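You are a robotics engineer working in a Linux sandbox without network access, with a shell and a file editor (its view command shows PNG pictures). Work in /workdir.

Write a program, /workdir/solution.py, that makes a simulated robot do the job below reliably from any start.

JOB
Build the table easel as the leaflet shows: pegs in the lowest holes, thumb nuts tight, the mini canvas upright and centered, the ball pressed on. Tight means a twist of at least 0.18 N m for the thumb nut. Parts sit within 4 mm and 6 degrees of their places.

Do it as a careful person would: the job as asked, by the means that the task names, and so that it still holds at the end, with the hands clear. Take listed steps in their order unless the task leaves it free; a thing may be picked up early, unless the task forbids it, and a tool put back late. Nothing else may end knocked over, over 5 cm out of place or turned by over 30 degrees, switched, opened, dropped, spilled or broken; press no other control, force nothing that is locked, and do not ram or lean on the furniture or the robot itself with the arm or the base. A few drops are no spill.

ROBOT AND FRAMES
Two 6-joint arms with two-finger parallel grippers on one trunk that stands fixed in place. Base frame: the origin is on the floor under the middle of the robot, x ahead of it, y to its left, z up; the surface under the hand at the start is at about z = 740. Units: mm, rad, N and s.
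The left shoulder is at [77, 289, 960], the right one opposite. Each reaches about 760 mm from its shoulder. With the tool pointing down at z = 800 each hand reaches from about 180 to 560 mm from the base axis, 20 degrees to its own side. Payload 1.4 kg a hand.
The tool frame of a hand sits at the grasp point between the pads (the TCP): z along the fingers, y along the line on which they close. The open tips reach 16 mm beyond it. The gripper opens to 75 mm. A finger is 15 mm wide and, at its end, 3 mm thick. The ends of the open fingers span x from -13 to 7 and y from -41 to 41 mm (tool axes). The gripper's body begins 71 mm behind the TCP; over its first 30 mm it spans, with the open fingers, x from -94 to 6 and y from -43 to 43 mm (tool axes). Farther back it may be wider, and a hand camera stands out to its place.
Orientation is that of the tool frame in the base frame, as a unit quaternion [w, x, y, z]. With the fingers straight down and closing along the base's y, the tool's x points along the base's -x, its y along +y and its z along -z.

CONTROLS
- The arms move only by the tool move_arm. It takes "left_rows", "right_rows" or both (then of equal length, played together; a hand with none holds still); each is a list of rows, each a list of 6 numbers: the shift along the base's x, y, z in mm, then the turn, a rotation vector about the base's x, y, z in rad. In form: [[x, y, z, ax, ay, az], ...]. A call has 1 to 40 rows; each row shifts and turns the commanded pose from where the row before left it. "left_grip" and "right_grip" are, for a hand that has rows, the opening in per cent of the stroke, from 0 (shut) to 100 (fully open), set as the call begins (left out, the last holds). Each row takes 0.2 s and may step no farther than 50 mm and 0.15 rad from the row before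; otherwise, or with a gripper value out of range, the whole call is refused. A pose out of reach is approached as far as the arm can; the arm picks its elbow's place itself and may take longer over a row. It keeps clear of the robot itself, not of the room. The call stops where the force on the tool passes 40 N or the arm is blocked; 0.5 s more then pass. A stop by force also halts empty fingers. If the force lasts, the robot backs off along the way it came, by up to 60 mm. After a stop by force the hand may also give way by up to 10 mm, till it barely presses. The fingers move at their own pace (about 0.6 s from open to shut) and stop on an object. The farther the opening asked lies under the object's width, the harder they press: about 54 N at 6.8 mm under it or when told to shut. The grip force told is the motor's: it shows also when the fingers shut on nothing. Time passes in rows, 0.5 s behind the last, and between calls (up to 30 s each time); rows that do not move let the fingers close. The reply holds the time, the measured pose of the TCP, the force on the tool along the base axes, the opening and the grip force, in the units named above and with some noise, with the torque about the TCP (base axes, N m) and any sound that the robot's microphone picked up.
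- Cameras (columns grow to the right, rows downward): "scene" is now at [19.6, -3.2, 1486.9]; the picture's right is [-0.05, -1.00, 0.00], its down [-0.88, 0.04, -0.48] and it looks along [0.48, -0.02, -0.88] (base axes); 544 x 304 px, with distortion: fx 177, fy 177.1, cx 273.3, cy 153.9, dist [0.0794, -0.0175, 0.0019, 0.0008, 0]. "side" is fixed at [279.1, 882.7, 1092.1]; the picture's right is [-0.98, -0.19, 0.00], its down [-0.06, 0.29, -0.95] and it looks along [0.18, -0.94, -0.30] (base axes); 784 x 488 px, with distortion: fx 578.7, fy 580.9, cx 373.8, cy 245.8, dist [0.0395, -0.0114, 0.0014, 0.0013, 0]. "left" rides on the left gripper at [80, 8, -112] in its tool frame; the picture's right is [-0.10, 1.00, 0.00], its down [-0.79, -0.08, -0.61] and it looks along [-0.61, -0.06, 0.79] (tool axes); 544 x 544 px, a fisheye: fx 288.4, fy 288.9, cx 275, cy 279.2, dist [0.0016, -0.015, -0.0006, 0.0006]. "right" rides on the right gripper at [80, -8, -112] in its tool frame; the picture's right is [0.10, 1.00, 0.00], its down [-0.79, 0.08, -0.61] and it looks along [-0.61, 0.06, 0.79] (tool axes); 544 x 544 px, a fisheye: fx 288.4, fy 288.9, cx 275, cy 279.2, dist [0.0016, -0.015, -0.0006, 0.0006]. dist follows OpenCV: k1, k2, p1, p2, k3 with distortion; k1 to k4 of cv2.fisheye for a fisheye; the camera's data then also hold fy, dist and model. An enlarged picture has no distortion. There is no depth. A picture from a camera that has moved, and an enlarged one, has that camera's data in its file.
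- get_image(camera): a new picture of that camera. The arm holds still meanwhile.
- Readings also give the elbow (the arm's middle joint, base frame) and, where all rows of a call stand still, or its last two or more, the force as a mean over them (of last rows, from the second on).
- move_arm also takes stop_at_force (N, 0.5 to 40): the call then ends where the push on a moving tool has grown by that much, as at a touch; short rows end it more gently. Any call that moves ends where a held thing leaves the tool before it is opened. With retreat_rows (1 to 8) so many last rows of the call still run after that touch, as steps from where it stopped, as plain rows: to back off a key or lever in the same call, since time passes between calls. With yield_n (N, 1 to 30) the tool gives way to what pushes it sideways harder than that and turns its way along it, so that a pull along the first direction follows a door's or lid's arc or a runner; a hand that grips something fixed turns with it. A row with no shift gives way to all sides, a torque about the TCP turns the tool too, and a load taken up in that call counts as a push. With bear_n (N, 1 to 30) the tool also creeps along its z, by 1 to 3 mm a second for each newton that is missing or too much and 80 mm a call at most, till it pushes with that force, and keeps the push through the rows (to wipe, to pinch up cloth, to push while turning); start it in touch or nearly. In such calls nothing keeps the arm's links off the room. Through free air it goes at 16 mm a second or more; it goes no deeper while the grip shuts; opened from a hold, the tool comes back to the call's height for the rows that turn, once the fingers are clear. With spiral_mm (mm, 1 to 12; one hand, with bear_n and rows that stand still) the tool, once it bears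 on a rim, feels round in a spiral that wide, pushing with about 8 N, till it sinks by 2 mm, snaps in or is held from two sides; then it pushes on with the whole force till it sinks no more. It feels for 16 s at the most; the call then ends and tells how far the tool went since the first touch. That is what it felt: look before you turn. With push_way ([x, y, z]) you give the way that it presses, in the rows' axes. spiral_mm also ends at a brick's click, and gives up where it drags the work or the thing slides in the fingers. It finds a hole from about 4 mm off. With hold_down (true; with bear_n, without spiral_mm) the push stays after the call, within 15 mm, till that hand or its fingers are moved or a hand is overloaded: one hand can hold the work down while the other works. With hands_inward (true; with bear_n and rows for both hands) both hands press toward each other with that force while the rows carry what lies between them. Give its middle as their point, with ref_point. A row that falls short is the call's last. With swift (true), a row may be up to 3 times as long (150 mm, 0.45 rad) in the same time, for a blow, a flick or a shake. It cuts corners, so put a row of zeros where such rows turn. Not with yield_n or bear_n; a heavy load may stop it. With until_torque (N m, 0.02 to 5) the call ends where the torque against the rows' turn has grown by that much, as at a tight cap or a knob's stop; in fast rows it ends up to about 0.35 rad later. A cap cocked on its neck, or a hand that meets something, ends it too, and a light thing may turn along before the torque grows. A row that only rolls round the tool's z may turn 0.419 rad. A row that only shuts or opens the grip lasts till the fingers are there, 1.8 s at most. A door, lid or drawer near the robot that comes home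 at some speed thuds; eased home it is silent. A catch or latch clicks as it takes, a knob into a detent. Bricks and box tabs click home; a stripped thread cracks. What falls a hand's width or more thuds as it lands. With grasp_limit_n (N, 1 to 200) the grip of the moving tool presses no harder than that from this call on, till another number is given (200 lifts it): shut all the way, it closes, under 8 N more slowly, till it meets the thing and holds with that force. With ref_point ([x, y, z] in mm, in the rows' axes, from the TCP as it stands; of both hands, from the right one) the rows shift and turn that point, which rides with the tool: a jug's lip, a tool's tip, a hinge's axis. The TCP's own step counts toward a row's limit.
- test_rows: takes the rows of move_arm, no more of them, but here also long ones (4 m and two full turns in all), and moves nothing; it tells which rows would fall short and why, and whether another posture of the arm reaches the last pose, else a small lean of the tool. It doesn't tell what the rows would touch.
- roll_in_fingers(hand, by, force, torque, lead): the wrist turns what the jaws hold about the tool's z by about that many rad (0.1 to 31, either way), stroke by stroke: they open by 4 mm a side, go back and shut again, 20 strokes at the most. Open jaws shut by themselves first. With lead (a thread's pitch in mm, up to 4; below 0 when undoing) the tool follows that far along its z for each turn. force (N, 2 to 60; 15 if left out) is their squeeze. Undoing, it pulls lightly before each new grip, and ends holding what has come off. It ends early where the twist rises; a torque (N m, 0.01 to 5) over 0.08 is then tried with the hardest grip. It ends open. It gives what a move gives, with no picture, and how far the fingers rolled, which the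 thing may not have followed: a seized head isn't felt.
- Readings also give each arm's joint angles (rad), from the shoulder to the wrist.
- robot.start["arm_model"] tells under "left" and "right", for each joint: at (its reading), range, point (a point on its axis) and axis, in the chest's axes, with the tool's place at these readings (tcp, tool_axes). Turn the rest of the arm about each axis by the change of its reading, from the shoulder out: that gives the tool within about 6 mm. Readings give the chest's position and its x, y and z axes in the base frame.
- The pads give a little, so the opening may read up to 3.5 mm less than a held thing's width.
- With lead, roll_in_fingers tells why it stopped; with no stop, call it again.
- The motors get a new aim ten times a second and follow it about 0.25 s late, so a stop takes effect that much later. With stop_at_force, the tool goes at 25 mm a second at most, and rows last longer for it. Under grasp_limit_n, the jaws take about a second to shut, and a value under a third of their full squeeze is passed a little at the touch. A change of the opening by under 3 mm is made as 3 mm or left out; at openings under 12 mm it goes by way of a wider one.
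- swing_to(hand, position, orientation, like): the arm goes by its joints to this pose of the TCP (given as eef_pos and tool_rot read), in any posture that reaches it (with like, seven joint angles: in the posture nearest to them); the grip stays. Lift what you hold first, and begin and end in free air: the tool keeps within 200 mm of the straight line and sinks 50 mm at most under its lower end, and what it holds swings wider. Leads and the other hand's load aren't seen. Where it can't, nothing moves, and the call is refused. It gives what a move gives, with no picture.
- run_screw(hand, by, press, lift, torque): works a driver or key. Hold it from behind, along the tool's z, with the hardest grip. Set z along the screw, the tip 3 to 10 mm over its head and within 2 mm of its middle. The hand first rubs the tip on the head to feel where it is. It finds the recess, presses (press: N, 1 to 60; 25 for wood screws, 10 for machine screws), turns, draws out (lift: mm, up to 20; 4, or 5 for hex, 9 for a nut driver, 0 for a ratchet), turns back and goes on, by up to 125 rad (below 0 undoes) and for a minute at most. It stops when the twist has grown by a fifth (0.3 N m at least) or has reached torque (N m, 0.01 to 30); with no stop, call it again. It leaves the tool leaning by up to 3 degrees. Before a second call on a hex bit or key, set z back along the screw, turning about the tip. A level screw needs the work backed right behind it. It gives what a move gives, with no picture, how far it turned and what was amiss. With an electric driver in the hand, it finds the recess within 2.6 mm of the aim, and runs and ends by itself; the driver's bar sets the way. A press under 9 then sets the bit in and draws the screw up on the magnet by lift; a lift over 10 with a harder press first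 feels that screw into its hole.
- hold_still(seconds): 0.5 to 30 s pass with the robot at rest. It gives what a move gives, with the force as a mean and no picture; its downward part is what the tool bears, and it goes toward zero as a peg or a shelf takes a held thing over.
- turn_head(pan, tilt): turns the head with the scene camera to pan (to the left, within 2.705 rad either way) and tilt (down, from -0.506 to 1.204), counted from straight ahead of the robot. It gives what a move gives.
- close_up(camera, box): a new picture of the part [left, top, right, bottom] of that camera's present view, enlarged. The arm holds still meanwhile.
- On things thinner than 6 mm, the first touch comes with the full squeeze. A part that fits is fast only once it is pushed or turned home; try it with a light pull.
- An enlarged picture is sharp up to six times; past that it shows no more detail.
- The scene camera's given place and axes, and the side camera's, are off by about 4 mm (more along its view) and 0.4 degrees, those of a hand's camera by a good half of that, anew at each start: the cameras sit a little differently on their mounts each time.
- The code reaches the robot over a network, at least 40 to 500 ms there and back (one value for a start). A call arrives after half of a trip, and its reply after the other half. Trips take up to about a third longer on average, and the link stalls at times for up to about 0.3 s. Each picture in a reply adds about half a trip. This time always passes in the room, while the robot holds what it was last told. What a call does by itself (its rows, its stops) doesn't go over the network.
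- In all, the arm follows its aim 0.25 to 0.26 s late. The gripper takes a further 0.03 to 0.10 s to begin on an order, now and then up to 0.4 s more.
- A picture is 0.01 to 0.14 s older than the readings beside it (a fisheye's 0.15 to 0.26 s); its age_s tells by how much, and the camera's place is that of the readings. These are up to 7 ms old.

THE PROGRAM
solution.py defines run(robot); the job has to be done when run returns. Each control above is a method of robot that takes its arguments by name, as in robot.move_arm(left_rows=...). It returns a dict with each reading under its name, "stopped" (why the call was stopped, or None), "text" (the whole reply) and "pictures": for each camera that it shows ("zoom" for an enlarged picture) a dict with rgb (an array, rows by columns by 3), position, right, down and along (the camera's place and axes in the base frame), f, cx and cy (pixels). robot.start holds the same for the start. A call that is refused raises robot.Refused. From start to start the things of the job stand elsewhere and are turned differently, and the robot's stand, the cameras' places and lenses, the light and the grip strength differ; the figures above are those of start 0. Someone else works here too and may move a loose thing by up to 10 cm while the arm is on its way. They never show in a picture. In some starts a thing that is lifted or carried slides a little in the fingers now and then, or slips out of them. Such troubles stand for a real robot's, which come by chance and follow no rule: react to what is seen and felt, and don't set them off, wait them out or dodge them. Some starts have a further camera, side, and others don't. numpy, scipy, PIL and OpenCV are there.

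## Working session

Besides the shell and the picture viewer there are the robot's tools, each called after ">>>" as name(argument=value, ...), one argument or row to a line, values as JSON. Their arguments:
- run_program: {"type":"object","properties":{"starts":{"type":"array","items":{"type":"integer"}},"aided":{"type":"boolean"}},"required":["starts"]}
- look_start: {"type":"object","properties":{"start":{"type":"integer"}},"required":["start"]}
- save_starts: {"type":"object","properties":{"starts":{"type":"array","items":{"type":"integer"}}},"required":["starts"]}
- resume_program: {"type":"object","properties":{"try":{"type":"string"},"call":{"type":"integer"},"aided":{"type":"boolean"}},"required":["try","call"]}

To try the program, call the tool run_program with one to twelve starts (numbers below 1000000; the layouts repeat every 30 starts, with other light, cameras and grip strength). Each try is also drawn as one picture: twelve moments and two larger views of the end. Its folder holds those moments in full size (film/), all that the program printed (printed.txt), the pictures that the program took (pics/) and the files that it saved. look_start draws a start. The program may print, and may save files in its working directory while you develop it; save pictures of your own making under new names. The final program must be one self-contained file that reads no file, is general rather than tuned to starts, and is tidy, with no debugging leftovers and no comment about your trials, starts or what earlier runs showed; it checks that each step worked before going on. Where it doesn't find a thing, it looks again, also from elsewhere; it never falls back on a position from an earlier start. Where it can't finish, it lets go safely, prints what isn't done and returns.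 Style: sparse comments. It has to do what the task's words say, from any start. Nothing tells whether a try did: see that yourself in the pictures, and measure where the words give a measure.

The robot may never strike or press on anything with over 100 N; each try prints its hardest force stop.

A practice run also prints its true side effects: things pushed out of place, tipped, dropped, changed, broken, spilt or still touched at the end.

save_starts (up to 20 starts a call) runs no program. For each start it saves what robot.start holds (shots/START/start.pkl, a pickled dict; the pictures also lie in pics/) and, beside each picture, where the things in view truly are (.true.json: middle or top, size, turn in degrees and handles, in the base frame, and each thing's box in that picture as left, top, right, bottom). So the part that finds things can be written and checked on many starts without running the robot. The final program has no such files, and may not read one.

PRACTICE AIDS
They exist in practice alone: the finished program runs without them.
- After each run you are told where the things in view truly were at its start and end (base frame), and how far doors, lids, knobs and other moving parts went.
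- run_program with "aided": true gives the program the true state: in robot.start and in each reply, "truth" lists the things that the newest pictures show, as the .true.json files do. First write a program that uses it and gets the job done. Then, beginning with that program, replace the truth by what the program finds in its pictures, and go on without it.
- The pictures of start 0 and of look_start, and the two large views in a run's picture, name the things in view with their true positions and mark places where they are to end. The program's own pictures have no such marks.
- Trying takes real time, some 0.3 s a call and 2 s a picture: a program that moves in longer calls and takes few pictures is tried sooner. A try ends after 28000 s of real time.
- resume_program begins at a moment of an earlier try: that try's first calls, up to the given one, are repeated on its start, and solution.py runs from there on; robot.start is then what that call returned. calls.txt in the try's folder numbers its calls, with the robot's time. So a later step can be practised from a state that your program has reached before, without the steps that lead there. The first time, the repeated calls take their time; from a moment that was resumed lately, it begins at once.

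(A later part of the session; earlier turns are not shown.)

```bash
cd /workdir; cat src/j_bench.py src/j_survey.py
```

```text
# ---------------------------------------------------------------- the workbench as the robot knows it

class Trouble(Exception):
    pass


def lying_play(T, across, angle):
    """Play of a thing that can only slide and spin on the table."""
    return np.kron(np.eye(2), T[:3, :3].T)[:, [0, 1, 5]] * (across, across, angle * DEG)


def new_thing(kind, T, across=3.0, angle=2.0):
    thing = Node(T, shape=SHAPES[kind]).put(T, play=lying_play(T, across, angle))
    thing.kind, thing.doubted, thing.fallen, thing.taken_from = kind, False, False, T
    return thing


def middle(thing):
    return apply(thing.world(), thing.shape.centre)


class Bench:
    def __init__(self, robot):
        self.robot, self.things, self.fixtures, self.reserved, self.failed_grips = robot, [], [], [], []
        self.edge = self.ends = self.head = self.tiles = self.overview_views = self.holder_home = None
        self.arms = [Arm(robot, hand) for hand in SIDE]
        self.rng, self.dropped = np.random.default_rng(1), set()

    def of_kind(self, kind):
        return [t for t in self.things if t.kind == kind]

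    def base(self):
        return self.of_kind("base")[0]

    def other(self, arm):
        return self.arms[1 - self.arms.index(arm)]

    def space(self, arm, gap=None):
        load = None if arm.held is None else (arm.held.kind, arm.held.local())
        return Space(arm, self.other(arm), self.things + self.fixtures, arm.gap if gap is None else gap, load)

    def go(self, arm, q, gap=None, margins=(25, 12, 5)):
        space = self.space(arm, None if gap is None else max(gap, arm.gap))
        for margin in margins:
            corners = space.route(q, margin)
            if corners:
                arm.follow(corners, gap)
                if arm.stopped:
                    raise Trouble(f"the {arm.hand} arm was stopped: {arm.stopped}")
                return
        raise Trouble(f"no free way for the {arm.hand} arm")

    def park(self, arm):
        if np.abs(arm.q - PARKED - arm.offset).max() > 0.1:
            self.go(arm, PARKED + arm.offset)

    def hands(self):
        return [part for arm in self.arms for part in (arm.fingers, arm.body)]

    def fit(self, arm, views, targets, reach, rounds=3):
        return Fit(views, targets, self.things + self.hands(), reach, rounds)

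    def in_sight(self, view, things):
        seen = apply(inv(view.node.world()), [middle(t) for t in things])
        return [t for t, p in zip(things, seen) if p[2] > 0.62 * norm(p) and norm(p) < 550]

    def aim_camera(self, arm):
        """Finds how the camera sits on its mount from where the fingers show."""
        view = arm.full_view
        for _ in range(3):
            fit = Fit([view], [arm.fingers], reach=11, rounds=4)
            if fit.quality(arm.fingers) > 0.7:
                fit.keep(arm.lens)
                break
            arm.lens.x[:] = 0
            arm.follow([PARKED + self.rng.uniform(-0.4, 0.4) * np.eye(6)[5]])
            view = arm.snap()
            arm.tool.loosen()
        arm.lens.loosen()

    def viewpoints(self, arm, point, count, near, far, rise=1.0):
        """Random joint angles from which the hand's camera sees the point."""
        rng = self.rng
        away = np.c_[rng.normal(size=(count, 2)), np.full(count, rise)]
        away /= norm(away, axis=1, keepdims=True)
        angles = np.c_[np.arctan2(-away[:, 1], -away[:, 0]), np.arccos(-away[:, 2]), rng.uniform(0, 7, count)]
        aside = np.c_[-rng.uniform(0.25, 0.6, count), rng.uniform(-0.4, 0.4, count)]
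        C = np.tile(np.eye(4), (count, 1, 1))
        C[:, :3, :3] = (Rotation.from_euler("ZYZ", angles) * Rotation.from_euler("XY", aside)).as_matrix()
        C[:, :3, 3] = point + away * rng.uniform(near, far, (count, 1))
        q, room = arm.joints(C @ inv(arm.lens.T))
        return q[room > 0.15]

    def calibrate(self, arm):
        """Learns the arm's errors by looking at the larger parts from the most telling postures."""
        base = self.of_kind("base")[0]
        marks = [t for t in self.things if t.kind in ("base", "ledge", "rail", "mast", "upright")]
        good = 0
        for _ in range(20):
            mark = base if good < 5 else min(marks, key=lambda t: self.rng.uniform(0, 250) - SIDE[arm.hand] * middle(t)[1])
            q = self.viewpoints(arm, middle(mark), 500, 220, 380)[:60]
            q = q[self.space(arm).gaps(q) >= FAR] if len(q) else q
            if not len(q):
                continue
            J = arm.slopes(q) / (np.sqrt(np.diag(SCATTER)))[:, None]
            gain = np.linalg.slogdet(np.eye(6) + J @ arm.cov @ np.swapaxes(J, 1, 2))[1]
            self.go(arm, q[np.argmax(gain - 0.6 * np.abs(q - arm.q).max(1))], margins=(FAR - 1, 30))
            view = arm.snap()
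            doubt = 4 * math.sqrt(np.trace(arm.tool.play[:3] @ arm.tool.play[:3].T)) + 3
            self.fit(arm, [view], [mark], min(45, 1.5 * doubt), 2)
            seen = self.in_sight(view, self.things)
            fit = self.fit(arm, [view], seen, 7)
            log("calibrate", arm.hand, mark.kind, round(doubt, 1), [(t.kind, round(float(fit.quality(t)), 2)) for t in seen],
                arm.tool.play @ arm.tool.x / MM_DEG)
            if fit.quality(mark) > 0.6:
                for t in seen:
                    if t.x.size and fit.quality(t) > 0.6:
                        fit.keep(t)
                arm.learn(fit)
                good += 1
            for t in seen:
                t.x[:] = 0
            if good == 8:
                return
        if good < 3:
            raise Trouble(f"the {arm.hand} hand's camera can't make out the parts")


# ---------------------------------------------------------------- keeping track of where things are

CUBE = np.array([(x, y, z) for x in (-1, 1) for y in (-1, 1) for z in (-1, 1)], float)
STAND = SHAPES["holder"].hulls + [hull + (0, 0, 6) for hull in SHAPES["canvas"].hulls]


class Surveyor(Bench):
    def aim_head(self, pan):
        self.robot.turn_head(pan=pan, tilt=1.07)
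        whole = View(self.robot.get_image(camera="scene")["pictures"]["scene"])
        uv = whole.project([(x, y, TABLE) for x in (170, 900) for y in (-560, 740)])
        low, high = np.maximum(uv.min(0), 4), np.minimum(uv.max(0), (whole.w - 5, whole.h - 5))
        half = (high - low) / 2
        self.tiles = [[int(v) for v in np.r_[low + half * k - 4, low + half * k + half + 4]]
                      for k in ((0, 0), (0, 1), (1, 0), (1, 1))]
        self.head = Node(whole.T)

    def overview(self):
        for arm in self.arms:
            self.park(arm)
        self.overview_views = [View(self.robot.close_up(camera="scene", box=box)["pictures"]["zoom"]) for box in self.tiles]
        for view in self.overview_views:
            view.node = self.head
        return Plot(self.overview_views)

    def mask_room(self, plot, beyond=0):
        plot.unknown |= ((GROUND[..., 0] < self.edge - beyond) | (GROUND[..., 1] < self.ends[0])
                         | (GROUND[..., 1] > self.ends[1]))
        for body in self.fixtures + self.hands():
            plot.cover(body, 0)
        plot.unknown |= plot.outline(PLATFORM.shape.hulls[:1], np.eye(4))
        for arm in self.arms:
            balls = limb_balls(arm, *arm.links(arm.q[None])[:2])[0]
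            plot.unknown |= plot.outline([c + 0.7 * r * CUBE for c, r in zip(balls, LIMB_RADII) if c[2] + r < plot.eye[2]],
                                         np.eye(4))

    def first_survey(self):
        for pan in (0, 0.2, -0.2):
            self.things, self.fixtures = [], []
            self.aim_head(pan)
            plot = self.overview()
            self.edge, *self.ends = plot.table_limits()
            self.mask_room(plot)
            self.find_stand(plot)
            self.fixtures = [body for body in [plot.leaflet()] if body]
            self.mask_room(plot)
            self.find_missing(plot)
            if self.of_kind("base") and self.of_kind("holder"):
                return
        raise Trouble("the base or the canvas holder can't be found")

    def find_stand(self, plot):
        """Finds the canvas standing in its holder."""
        found = plot.matches(STAND, shift(z=TABLE), plot.tinted[BLUE] | plot.tinted[BLACK] | plot.tinted[WHITE])
        log("stand", found and found[0][0])
        if not found or found[0][0] < 0.5:
            return False
        T = found[0][1]
        facing = np.sign((plot.eye - T[:3, 3]) @ T[:3, 1])
        face = plot.outline([np.array([(x, 9 * facing, z) for x in (-80, 80) for z in (45, 140)])], T)
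        painted = (plot.tinted[BLUE] | plot.tinted[BLACK])[face].mean() > 0.4
        T = T @ turn(EZ, math.pi * (painted == (facing > 0)))
        stand = [new_thing("holder", T, 5, 2), new_thing("canvas", T @ shift(z=6), 5, 2)]
        fit = Fit(plot.views, stand, [], 10)
        if self.things and fit.quality(stand[1]) < 0.6:
            return False
        self.things = [t for t in self.things if t.kind not in ("holder", "canvas")] + stand
        for thing in stand:
            thing.put(thing.local(), play=lying_play(T, 4, 1.5))
            plot.cover(thing, 4)
        return True

    def missing(self):
        return [kind for kind, n in KIT.items() for _ in range(n - len(self.of_kind(kind)))]

    def find_missing(self, plot):
        for kind in self.missing():
            thing = plot.find(kind, self.things + self.hands())
            log("found", kind, thing and middle(thing))
            if thing:
                thing.fallen = kind in self.dropped
                self.things.append(thing)
                plot.cover(thing)

    def align_head(self):
        """Brings the first survey into line with what the hands have seen since."""
        self.head.loosen([5, 5, 6, 0.6, 0.6, 0.6])
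        for reach in (16, 5):
            fit = Fit(self.overview_views, self.things, [], reach, 2)
        log("head", self.head.play @ self.head.x / MM_DEG, [round(fit.quality(t), 2) for t in self.things])
        for node in fit.nodes:
            fit.keep(node)
        self.head.loosen()

    def confirm(self, plot, group):
        """Checks that a thing, with what hangs on it, is where it was thought to be or hidden from view."""
        thing = group[0]
        if np.mean([plot.share(t, plot.unknown) for t in group]) > 0.6:
            return not thing.doubted
        for t in group[1:]:
            t.loosen()
        thing.put(thing.local(), play=lying_play(thing.local(), 4, 400 / thing.shape.radius))
        for reach in (10, 4):
            fit = Fit(plot.views, group, self.things + self.hands(), reach, 2)
        tinted = plot.share(thing, plot.tinted[thing.shape.tint] | plot.tinted[BLACK] | plot.unknown)
        log("confirm", thing.kind, round(fit.quality(thing), 2), round(tinted, 2))
        good = fit.quality(thing) > (0.8 if thing.doubted else 0.62) and (tinted > 0.6 or len(group) > 1 or thing.kind == "canvas")
        thing.put(thing.local() if good else thing.T, play=lying_play(thing.T, 3, 1))
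        return good

    def survey(self):
        """Looks over the table again and finds what has moved."""
        plot = self.overview()
        self.mask_room(plot)
        lying = [t for t in self.things if t.parent is None]
        if all(t in lying for t in self.of_kind("canvas")) and self.find_stand(plot):
            lying = [t for t in lying if t in self.things]
        for thing in sorted(lying, key=lambda t: -t.shape.radius):
            group = [thing] + [t for t in self.things if t.parent is thing]
            if not self.confirm(plot, group):
                if len(group) > 1 or thing.kind == "holder":
                    self.relocate(plot, group)
                else:
                    self.things.remove(thing)
                    continue
            thing.doubted = False
            for t in group:
                plot.cover(t)
        self.find_missing(plot)
        self.search()

    def relocate(self, plot, group):
        hulls = [apply(inv(group[0].world()) @ t.world(), hull) for t in group for hull in t.shape.hulls]
        patch = np.any([plot.tinted[t.shape.tint] for t in group], 0) | plot.tinted[BLUE] * (len(group) > 10)
        found = plot.matches(hulls, shift(z=TABLE), patch)
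        if found and found[0][0] > 0.5:
            group[0].put(found[0][1])
            self.confirm(plot, group)

    def search(self):
        """Looks with the hands into the places that the head can't see."""
        xs, ys = np.meshgrid(np.arange(self.edge - 30, 800, 22), np.arange(self.ends[0] + 10, self.ends[1], 22))
        ground = np.c_[xs.ravel(), ys.ravel(), np.full(xs.size, TABLE + 7)]
        bodies = self.things + self.fixtures + [PLATFORM]
        ground = ground[np.min([b.shape.distance(apply(inv(b.world()), ground)) for b in self.fixtures + [PLATFORM]], 0) > 0]
        need = np.where(in_view(self.head.world(), ground, bodies + self.hands(), 0), 0.02, 1.0)
        for _ in range(8):
            if not set(self.missing()) - {"block"}:
                return
            options = []
            for arm in self.arms:
                aims = ground[self.rng.choice(len(ground), 12, p=need / need.sum())]
                q = np.vstack([self.viewpoints(arm, aim, 120, 260, 420, 1.5)[:6] for aim in aims])
                for qi in q[self.space(arm).gaps(q) > 35] if len(q) else []:
                    C = arm.links(qi)[2] @ arm.lens.T
                    seen = in_view(C, ground, bodies + [Node(C @ inv(arm.lens.T), shape=arm.fingers.shape)], 0.7)
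                    seen &= norm(ground - C[:3, 3], axis=1) < 480
                    options.append((need @ seen, arm, qi, seen))
            _, arm, q, seen = max(options, key=lambda o: o[0])
            self.go(arm, q)
            view = arm.snap()
            arm.tool.loosen()
            plot = Plot([view])
            self.mask_room(plot, 40)
            for thing in self.things:
                plot.cover(thing, 4)
            self.find_missing(plot)
            need[seen] *= 0.05
            self.park(arm)

    def new_side(self, thing, sides):
        """Takes a hand's camera to where it sees a thing from as far as may be from the sides so far, and adds that."""
        centre, others, options = middle(thing), [t for t in self.things if t is not thing] + [PLATFORM], []
        for arm in self.arms:
            self.park(arm)
        for arm in self.arms:
            q = self.viewpoints(arm, centre, 1500, 150, 230, 1.2)[:200]
            for qi in q[self.space(arm).gaps(q) > 25] if len(q) else []:
                T = arm.links(qi)[2]
                if in_view(T @ arm.lens.T, centre + 12 * OCTAHEDRON, others + [Node(T, shape=arm.fingers.shape)], 0.7).all():
                    side = unit((T @ arm.lens.T)[:3, 3] - centre)
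                    options.append((norm(side - sides, axis=1).min(), arm, qi, side))
        if not options:
            raise Trouble(f"no camera gets a view of the {thing.kind}")
        _, arm, q, side = max(options, key=lambda o: o[0])
        self.go(arm, q)
        sides.append(side)
        return arm

    def examine(self, thing):
        """Looks from several sides at a small part that has fallen, till it is plain how it has come to rest."""
        if thing.kind == "ball":
            return self.find_bore(thing)
        sides, evidence = [-EZ], 0
        rivals = [turn(EZ, a * DEG) @ T for T in resting(thing.kind) for a in range(0, 360, 30)]
        while len(sides) < 6:
            arm, centre = self.new_side(thing, sides), middle(thing)
            view, tallies, poses = arm.snap(centre + (thing.shape.radius + 25) * OCTAHEDRON), [], []
            for T in rivals:
                arm.loosen()
                thing.put(moved(T, centre * (1, 1, 0)), play=lying_play(T, 5, 12))
                self.fit(arm, [view], [thing], 14, 2)
                fit = self.fit(arm, [view], [thing], 4, 2)
                tallies.append(fit.tally(thing) + fit.tally(thing, 26))
                poses.append(thing.world())
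            found, expected = np.transpose(tallies)
            score = (2 * found - expected) / (found.max() + 8)
            evidence = evidence + score
            best = poses[evidence.argmax()]
            others = [e for e, T in zip(evidence, poses) if not alike(thing.kind, T, best)]
            log("examine", thing.kind, sides[-1], evidence.argmax(), score.reshape(-1, 12).max(1), evidence.max() - max(others))
            thing.put(best, play=lying_play(best, 3, 3))
            if score.max() < 0.3:
                thing.doubted = True
                raise Trouble(f"the {thing.kind} isn't where it was")
            if len(sides) > 2 and evidence.max() > max(others) + 0.15:
                break
        thing.fallen = False

    def find_bore(self, ball):
        """Looks round a fallen ball for the dark spot of its hole; where none shows, the ball stands on it."""
        sides, darkest, R = [-EZ], 0.08, AS_IS
        turns = Rotation.random(6000, self.rng).as_matrix()
        ring = np.array([rot(EZ * a) @ EX for a in np.arange(12) * math.pi / 6])
        while len(sides) < 8 and darkest < 0.5:
            arm = self.new_side(ball, sides)
            view, C = arm.snap(middle(ball) + 38 * OCTAHEDRON), arm.lens.world()
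            red, green, blue = cv2.GaussianBlur(view.smooth, (5, 5), 0).transpose(2, 0, 1)
            labels = ndimage.label(ndimage.binary_fill_holes((red > 1.6 * green + 6) & (green < 1.5 * blue + 10)))[0]
            areas = np.bincount(labels.ravel())[1:]
            if areas.max(initial=0) < 300:
                ball.doubted = True
                raise Trouble("the ball isn't where it was")
            patch = labels == 1 + areas.argmax()
            ray = unit(C[:3, :3] @ view.rays(np.argwhere(patch)[:, ::-1]).mean(0))
            centre, facing = C[:3, 3] + ray * (TABLE + 12.5 - C[2, 3]) / ray[2], turns[turns[:, :, 2] @ ray > 0.3]
            circles = [apply(inv(C), centre + (r * ring - 10 * EZ) @ facing.transpose(0, 2, 1)) for r in (2.5, 5.8)]
            hole, face = (ndimage.map_coordinates(red * patch, view.pixels(c).T[::-1], order=1) + 5 for c in circles)
            contrast = np.log(np.sort(face, 0)[2] / hole.mean(0))
            log("examine ball", sides[-1], round(contrast.max(), 2), facing[contrast.argmax()][:, 2], centre)
            if contrast.max() > darkest:
                darkest, R = contrast.max(), pose(R=facing[contrast.argmax()])
            T = on_table("ball", R)
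            T = moved(T, (centre - apply(T, 10 * EZ)) * (1, 1, 0))
            ball.put(T, play=lying_play(T, 3, 3))
        ball.fallen = False


def in_view(C, points, bodies, cone):
    own = apply(inv(C), points)
    depth = norm(own, axis=1)
    return (first_hit(bodies, C, own / depth[:, None])[0] > depth - 2) & (own[:, 2] > cone * depth)
```

```bash
cd /workdir; cat src/n_build.py src/g_arm.py
```

```text
# ---------------------------------------------------------------- the job

# How far a nut or the ball may stand out before it is made fast.
HIGHEST_LOOSE = dict(nut=8.5, ball=4.5)


class Builder(Planner):
    def prepare(self):
        for arm in self.arms:
            self.aim_camera(arm)
            arm.follow([PARKED])
        self.first_survey()
        self.base().loosen()
        for arm in self.arms:
            self.calibrate(arm)
            self.park(arm)
        self.align_head()
        self.search()

    def line_up(self, arm, seat):
        """Brings the held part before its seat and returns the pose to seat it in."""
        thing = arm.held
        for _ in range(3):
            cost, P = self.seat_costs(arm, seat, thing, inv(thing.local())[None], np.array([arm.gap]),
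                                      self.guide(seat), -2.5)
            log("line up", cost)
            if cost[0] >= NEVER:
                raise Trouble(f"the {thing.kind} is held badly")
            before = thing.local()
            self.go(arm, arm.joints(self.tool_at(arm, seat, P[0], seat.travel + 18))[0])
            self.check_hold(arm)
            slid = gap_between(before, thing.local())
            if norm(slid[:3]) + 100 * norm(slid[3:]) < 8:
                break
        return P[0]

    def lead_in(self, arm, seat, P, mouths):
        self.at_seat = seat, P
        for mouth in mouths:
            self.thread(arm, seat, P, mouth)
        if seat.kind in HIGHEST_LOOSE:
            arm.slide(self.tool_at(arm, seat, P, 3 if seat.kind == "nut" else 0), 3, trust=0)
        else:
            self.send_home(arm, seat, P)
        self.release(arm, seat, P)
        self.withdraw(arm)
        self.at_seat = None
        self.find_seated(arm, seat, RIVALS)
        self.dismiss_eye()

    def insert(self, seat):
        arm = next((a for a in self.arms if a.held), None) or self.fetch(seat)
        P = self.line_up(arm, seat)
        self.post_eye(arm, seat, P, seat.mouths[0])
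        self.sight(arm, seat, P, seat.mouths[0], 14 if seat.kind == "canvas" else 8)
        save(f"{SEATS.index(seat)}h{self.robot.calls}", self, P=P)
        self.lead_in(arm, seat, P, seat.mouths)

    def reseat(self, seat, afresh):
        """Takes hold of a part that doesn't sit as it should and works it home, if need be from the start."""
        thing, P = self.seated[seat], seat.poses[0]
        plan = self.direct_plan(seat, thing)
        arm = plan.arm
        log("RESEAT", seat.kind, arm.hand, plan.cost, afresh)
        if plan.cost >= NEVER:
            raise Trouble(f"the {seat.kind} can't be taken hold of again")
        self.park(self.other(arm))
        self.go(arm, arm.joints(self.approach(thing.world() @ plan.shut)[2])[0], plan.gap)
        for step in (1, 0):
            self.find_seated(arm, seat)
            arm.slide(self.approach(thing.world() @ plan.shut)[step], 6, trust=0.4)
        self.close_on(thing, plan)
        del self.seated[seat]
        self.at_seat = seat, P
        self.post_eye(arm, seat, P, 10)
        out = self.sight(arm, seat, P, seat.tell, 8)[1]
        mouths = [m for m in seat.mouths if m < out + 2 or afresh and m == seat.mouths[-1]]
        self.lead_in(arm, seat, P, [] if self.covered(seat) else mouths)

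    def covered(self, seat):
        return any(s in self.seated and s.kind != seat.kind for s in SEATS[SEATS.index(seat):])

    def astray(self, seat):
        d = self.offset(self.seated[seat], seat, seat.poses[0])
        if seat.kind == "canvas":
            return abs(d[0]) > 2.3 or abs(d[1]) > 4 or norm(d[3:]) > 5 * DEG
        return norm(np.cross(d[:3], seat.out)) > 5 or norm(np.cross(d[3:], seat.out)) > 7 * DEG

    def sits_well(self, seat):
        loose = seat.kind in HIGHEST_LOOSE and seat not in self.fastened
        return self.height(seat) < (HIGHEST_LOOSE if loose else HIGHEST)[seat.kind] and not self.astray(seat)

    def adopt(self, seat):
        """Looks whether a part that is lost or in doubt is in its place."""
        if seat not in self.seated:
            thing = new_thing(seat.kind, self.guide(seat) @ seat.poses[0])
            self.seated[seat] = thing.put(inv(self.base().world()) @ thing.T, self.base())
            self.things.append(thing)
        self.seated[seat].doubted = False
        if not self.inspect(seat):
            self.mistrust(self.seated[seat])
            self.things.remove(self.seated.pop(seat))
            self.survey()

    def install(self, seat):
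        lost = seat not in self.seated and not self.loose(seat.kind) and not any(a.held for a in self.arms)
        if lost or seat in self.seated and self.seated[seat].doubted:
            self.adopt(seat)
        if seat not in self.seated:
            if seat.kind == "canvas":
                self.clear(self.lane())
            self.insert(seat)
        self.put_right(seat)
        if seat.kind in HIGHEST_LOOSE and seat not in self.fastened:
            (self.tighten if seat.kind == "nut" else self.press)(seat)

    def put_right(self, seat):
        for attempt in range(3):
            if self.sits_well(seat) or self.inspect(seat) and self.sits_well(seat):
                return
            if seat in self.fastened:
                self.fastened.remove(seat)
            else:
                self.reseat(seat, attempt > 0 or seat.kind != "canvas" and self.astray(seat))
        if not self.sits_well(seat):
            raise Trouble(f"the {seat.kind} doesn't sit in its place")

    def check(self, seat):
        if seat in self.seated and not self.inspect(seat):
            raise Trouble(f"the {seat.kind} can't be made out in its place")
        self.install(seat)

    def lay_down(self, arm):
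        thing = arm.held
        rest = min(resting(thing.kind), key=lambda T: -T[2, :3] @ thing.taken_from[2, :3])
        spots, cost = self.spots(thing, rest if thing.kind == "canvas" else thing.taken_from)
        runs = self.approach(spots @ inv(thing.local()))
        cost = cost + self.reach_cost(arm, runs)
        best = np.argsort(cost)[:60]
        bodies = [t for t in self.things if t is not thing] + self.fixtures
        cost = cost[best] + self.room_cost(arm, runs[best], np.full(len(best), min(75, arm.gap + 13)), bodies)
        self.put_down(arm, spots[best[cost.argmin()]])
        self.mistrust(thing)

    def back_out(self, arm, seat, P):
        """Draws the held part off the easel; leaves it there if it bears other parts or doesn't come."""
        way, out = self.way_out(seat), self.offset(arm.held, seat, P)[:3] @ seat.out
        if not self.covered(seat):
            arm.slide(moved(arm.T, way * max(0, seat.travel + 10 - out)), 5, stop_at_force=18)
        if self.covered(seat) or self.offset(arm.held, seat, P)[:3] @ seat.out < seat.mouths[0] - 3:
            self.release(arm, seat, P)
            self.seated[seat].doubted = True

    def free_hands(self, keep=()):
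        """Draws the hands back from the work and lays down what they hold, save the kinds to keep."""
        for arm in sorted(self.arms, key=lambda a: a.held is None):
            if arm.held and arm.gap < 2:
                self.mistrust(arm.held)
                self.things.remove(arm.held)
                arm.held = None
            if arm.held is None and arm.gap < KNOB_GAP - 2:
                arm.set_gap(KNOB_GAP)
            if arm.held and self.at_seat:
                self.back_out(arm, *self.at_seat)
            self.withdraw(arm)
        self.eye = self.at_seat = None
        self.steady.clear()
        for arm in self.arms:
            if arm.held and arm.held.kind not in keep:
                self.park(self.other(arm))
                self.lay_down(arm)

    def persist(self, step, attempts):
        for attempt in range(attempts):
            try:
                if attempt:
                    self.free_hands(["canvas"] * (attempt % 3 > 0))
                    self.survey()
                return step()
            except (Trouble, ValueError, self.robot.Refused) as trouble:
                log("TROUBLE", trouble, "" if isinstance(trouble, Trouble) else traceback.format_exc())
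                save(f"t{self.robot.calls}", self)
                if attempt == attempts - 1:
                    raise

    def steps(self):
        """What there is to do, and how often each step may be tried."""
        checked = [s for s in SEATS if s.kind in ("canvas", "clamp", "ball")]
        return ([("finding the parts", self.prepare, 1), ("setting the base down", self.make_site, 8)]
                + [(f"fitting the {s.kind}", partial(self.install, s), 8) for s in SEATS]
                + [("putting the canvas holder back", self.restore_holder, 4)]
                + [(f"checking the {s.kind}", partial(self.check, s), 3) for s in checked])

    def stand_back(self):
        for step in (self.free_hands, *(partial(self.drop_gently, arm) for arm in self.arms),
                     *(partial(self.park, arm) for arm in self.arms)):
            try:
                step()
            except Exception as trouble:
                print(f"While standing back: {trouble}")

    def drop_gently(self, arm):
        """Lowers what is still held till it rests on something, and lets go."""
        if arm.held:
            arm.slide(moved(arm.T, (TABLE - apply(arm.held.world(), arm.held.shape.verts)[:, 2].min()) * EZ), 5,
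                      stop_at_force=8)
            self.let_go(arm)
            self.withdraw(arm)


def run(robot):
    builder = Builder(robot)
    steps = builder.steps()
    try:
        while steps:
            builder.persist(*steps[0][1:])
            del steps[0]
    except Exception as trouble:
        print(f"Stopped: {trouble}. Not done: {', '.join(name for name, _, _ in steps)}.")
    else:
        print("The easel is built.")
    builder.stand_back()


# ---------------------------------------------------------------- an arm and the errors of its readings

# Shift and turn of the arm's foot and of its tool, joint offsets, and joint sag per N m.
ERROR_MEAN = np.r_[np.zeros(18), np.array([0, 0.03, 0.02, 0.33, 1.1, 0]) * DEG]
ERROR_SPREAD = np.r_[(12, 6, 6, 1, 1.5, 1.5) * MM_DEG, (1.3, 1.3, 1.3, 0.3, 0.3, 1) * MM_DEG,
                     np.array([1.3, 1, 0.7, 4.5, 1.3, 1.3, 0, 0.03, 0.04, 0.12, 0.25, 0]) * DEG]
SCATTER = np.diag(((0.6, 0.6, 0.6, 0.12, 0.12, 0.15) * MM_DEG) ** 2)
BACKLASH = 0.11 * DEG
LINK_WEIGHTS = np.array([14.4, 9.6, 4.6, 3.9, 6.9])
PARKED = np.array([-0.7, 0, 1.5, 1.4, 1.57, 0])
STILL = [0.0] * 6
OCTAHEDRON = np.vstack([np.eye(3), -np.eye(3)])


def weight_torques(hand, q):
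    P, A, T = chain(hand, q)
    centres = np.concatenate([(P[..., 1:4, :] + P[..., 2:5, :]) / 2, P[..., 4:5, :], apply(T, [(-40, 0, -80)])], -2)
    carried = np.triu(np.ones((6, 5)), -1) * LINK_WEIGHTS
    lever = (carried @ centres - carried.sum(1)[:, None] * P) / 1000
    return lever[..., 0] * A[..., 1] - lever[..., 1] * A[..., 0]


class Arm:
    """Moves one arm in true coordinates; its error model is learnt from what its camera sees."""

    def __init__(self, robot, hand):
        self.robot, self.hand = robot, hand
        self.x, self.cov, self.sightings = np.zeros(24), np.eye(24), []
        self.foot, self.tip, self.offset, self.sag = self._unpack(self.x)
        self.bias, self.bias_at, self.slack, self.q_read = np.zeros(6), np.zeros(6), 0.0, None
        self.tool, self.held = Node(np.eye(4)), None
        self.fingers, self.body = Node(np.eye(4), self.tool), Node(np.eye(4), self.tool, HAND_BODY)
        self.take(robot.start)
        self.aim, self.aim_votes = self.read, 5
        self.full_view = View(robot.start["pictures"][hand])
        self.lens = Node(inv(self.read) @ self.full_view.T, self.tool, play=[2, 2, 3.3, 0.25, 0.25, 0.25])
        self.full_view.node = self.lens

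    def _unpack(self, x):
        p, root = ERROR_MEAN + ERROR_SPREAD * x, shift(60, 300 * SIDE[self.hand], 960)
        return root @ pose(p[:3], rot(p[3:6])) @ inv(root), pose(p[6:9], rot(p[9:12])), p[12:18], p[18:]

    def model(self, q_read, x):
        foot, tip, offset, sag = self._unpack(x)
        return foot @ chain(self.hand, q_read + offset + sag * weight_torques(self.hand, q_read))[2] @ tip

    def slopes(self, q_read):
        T = self.model(q_read, self.x)
        return np.stack([gap_between(T, self.model(q_read, self.x + 1e-3 * e)) * 1e3 for e in np.eye(24)], -1)

    def links(self, q):
        P, A, T = chain(self.hand, q)
        return apply(self.foot, P), A @ self.foot[:3, :3].T, self.foot @ T @ self.tip

    def joints(self, T):
        """True joint angles for true tool poses, and the room left to the limits."""
        return joints_for(self.hand, inv(self.foot) @ T @ inv(self.tip), self.offset)

    def _bias(self, q):
        return self.bias * math.exp(-((q - self.bias_at) ** 2).sum() / 0.5)

    def _locate(self):
        self.q = self.q_read + self.offset + self.sag * weight_torques(self.hand, self.q_read)
        self.q[0] += self.slack
        self.T = stepped(self.links(self.q)[2], self._bias(self.q))
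        self.tool.put(self.T)

    def take(self, reply):
        self.read = from_reading(reply[self.hand + "_eef_pos"], reply[self.hand + "_tool_rot"])
        q, told = joints_for(self.hand, self.read)[0], np.delete(reply[self.hand + "_joint angles"], 2)
        q = q if np.abs(q - told).max() < 0.2 else told
        if self.q_read is not None:
            self.slack = float(np.clip(self.slack - (q[0] - self.q_read[0]), -BACKLASH, BACKLASH))
        self.q_read = q
        self._locate()
        self.gap = reply[self.hand + "_finger_gap"]
        self.stopped = reply["stopped"] or ("out of reach" if "out of reach" in reply["text"] else None)
        self.force = np.array(reply.get(self.hand + "_mean force", reply[self.hand + "_wrist_force"]))
        self.fingers.shape = finger_shape(self.gap)
        return reply

    def snap(self, points=None):
        """A picture from the hand, enlarged around the given points; the tool is left loose for fitting."""
        box = points is not None and self.full_view.box_around(apply(inv(self.lens.world()), points))
        if box:
            view = View(self.robot.close_up(camera=self.hand, box=box)["pictures"]["zoom"])
        else:
            view = View(self.robot.get_image(camera=self.hand)["pictures"][self.hand])
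        view.node = self.lens
        self.loosen()
        return view

    def loosen(self):
        J, own = self.slopes(self._q_taut()), np.kron(np.eye(2), self.T[:3, :3].T)
        self.tool.put(self.T, play=own @ np.linalg.cholesky(J @ self.cov @ J.T + 2 * SCATTER))

    def _q_taut(self):
        return self.q_read + self.slack * np.eye(6)[0]

    def learn(self, fit, lasting=True):
        """Takes over the tool pose found by a fit, and refines the error model with it."""
        T, tool = self.tool.world(), self.tool
        if lasting:
            inverse = np.linalg.inv(fit.own_cov(tool))
            spread = np.linalg.inv(inverse - 0.98 * np.eye(6))
            play = np.kron(np.eye(2), tool.T[:3, :3]) @ tool.play
            weight = np.linalg.inv(np.linalg.cholesky(play @ spread @ play.T + SCATTER))
            self.sightings.append((self._q_taut(), stepped(tool.T, play @ spread @ inverse @ tool.x), weight))
            self._refit()
        self.bias = np.zeros(6)
        self._locate()
        self.bias, self.bias_at = gap_between(self.T, T), self.q
        self._locate()

    def _refit(self):
        q, seen, weight = (np.array(v) for v in zip(*self.sightings))
        for _ in range(3):
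            r = (weight @ gap_between(self.model(q, self.x), seen)[..., None])[..., 0]
            trust = 1 / np.sqrt(1 + (r ** 2).sum(1) / 30)
            trust[-1] = max(trust[-1], len(q) < 4)
            J, r = (weight @ self.slopes(q) * trust[:, None, None]).reshape(-1, 24), (r * trust[:, None]).ravel()
            self.cov = np.linalg.inv(J.T @ J + np.eye(24))
            self.x = self.x + self.cov @ (J.T @ r - self.x)
        self.foot, self.tip, self.offset, self.sag = self._unpack(self.x)

    def _rows(self, qs):
        q_read = qs - self.offset - self.sag * weight_torques(self.hand, qs - self.offset)
        slack, last = self.slack, self.q[0]
        for q, row in zip(qs, q_read):
            slack, last = float(np.clip(slack - 2 * (q[0] - last), -BACKLASH, BACKLASH)), q[0]
            row[0] -= slack
        poses = np.concatenate([self.aim[None], chain(self.hand, q_read)[2]])
        rows = []
        for d in gap_between(poses[:-1], poses[1:]):
            n = int(max(norm(d[:3]) / 45, norm(d[3:]) / 0.14)) + 1
            rows += [list(d / n)] * n
        return rows

    def play(self, rows, gap=None, trust=0.15, pushing=None, **options):
        """Runs rows and tracks where the command brings the arm to rest.

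        trust is the weight of the last reading, which tells nothing along a direction of pushing.
        """
        if gap is not None:
            options[self.hand + "_grip"] = float(np.clip(gap / 0.75, 0, 100))
        for i in range(0, len(rows), 40):
            reply = self.take(self.robot.move_arm(**{self.hand + "_rows": rows[i:i + 40]}, **options))
            if self.stopped or "bear_n" in options:
                self.lose_aim()
                return reply
            for row in rows[i:i + 40]:
                self.aim = stepped(self.aim, np.array(row))
        if trust and np.any(rows):
            self.aim_votes += 1
            d = gap_between(self.aim, self.read)
            if pushing is not None:
                d[:3] -= (d[:3] @ pushing) * pushing
            self.aim = stepped(self.aim, d * max(trust, 1 / self.aim_votes))
        return reply

    def lose_aim(self):
        self.aim, self.aim_votes = self.read, 0

    def follow(self, corners, gap=None):
        qs, last = [], self.q
        for q in corners:
            n = int(np.abs(q - last).max() / 0.07) + 2
            ease = np.linspace(0, 1, n + 1)[1:]
            qs += [last + (q - last) * (0.5 * t + 0.5 * t * t * (3 - 2 * t)) for t in ease] + [q]
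            last = q
        return self.play(self._rows(np.array(qs)) + [STILL], gap)

    def trace(self, poses, rest=2, wait=0, **options):
        """Moves through true tool poses, with rows of standing still before and after."""
        poses = np.array([stepped(P, -self._bias(q)) for P, q in zip(poses, self.joints(poses)[0])])
        return self.play([STILL] * wait + self._rows(self.joints(poses)[0]) + [STILL] * rest, **options)

    def slide(self, T, step=12.0, rest=2, **options):
        d = gap_between(self.T, T)
        return self.trace(line(self.T, T, int(max(norm(d[:3]), 300 * norm(d[3:])) / step) + 1)[1:], rest, **options)

    def set_gap(self, gap, **options):
        return self.play([STILL] * 4, gap, **options)
```

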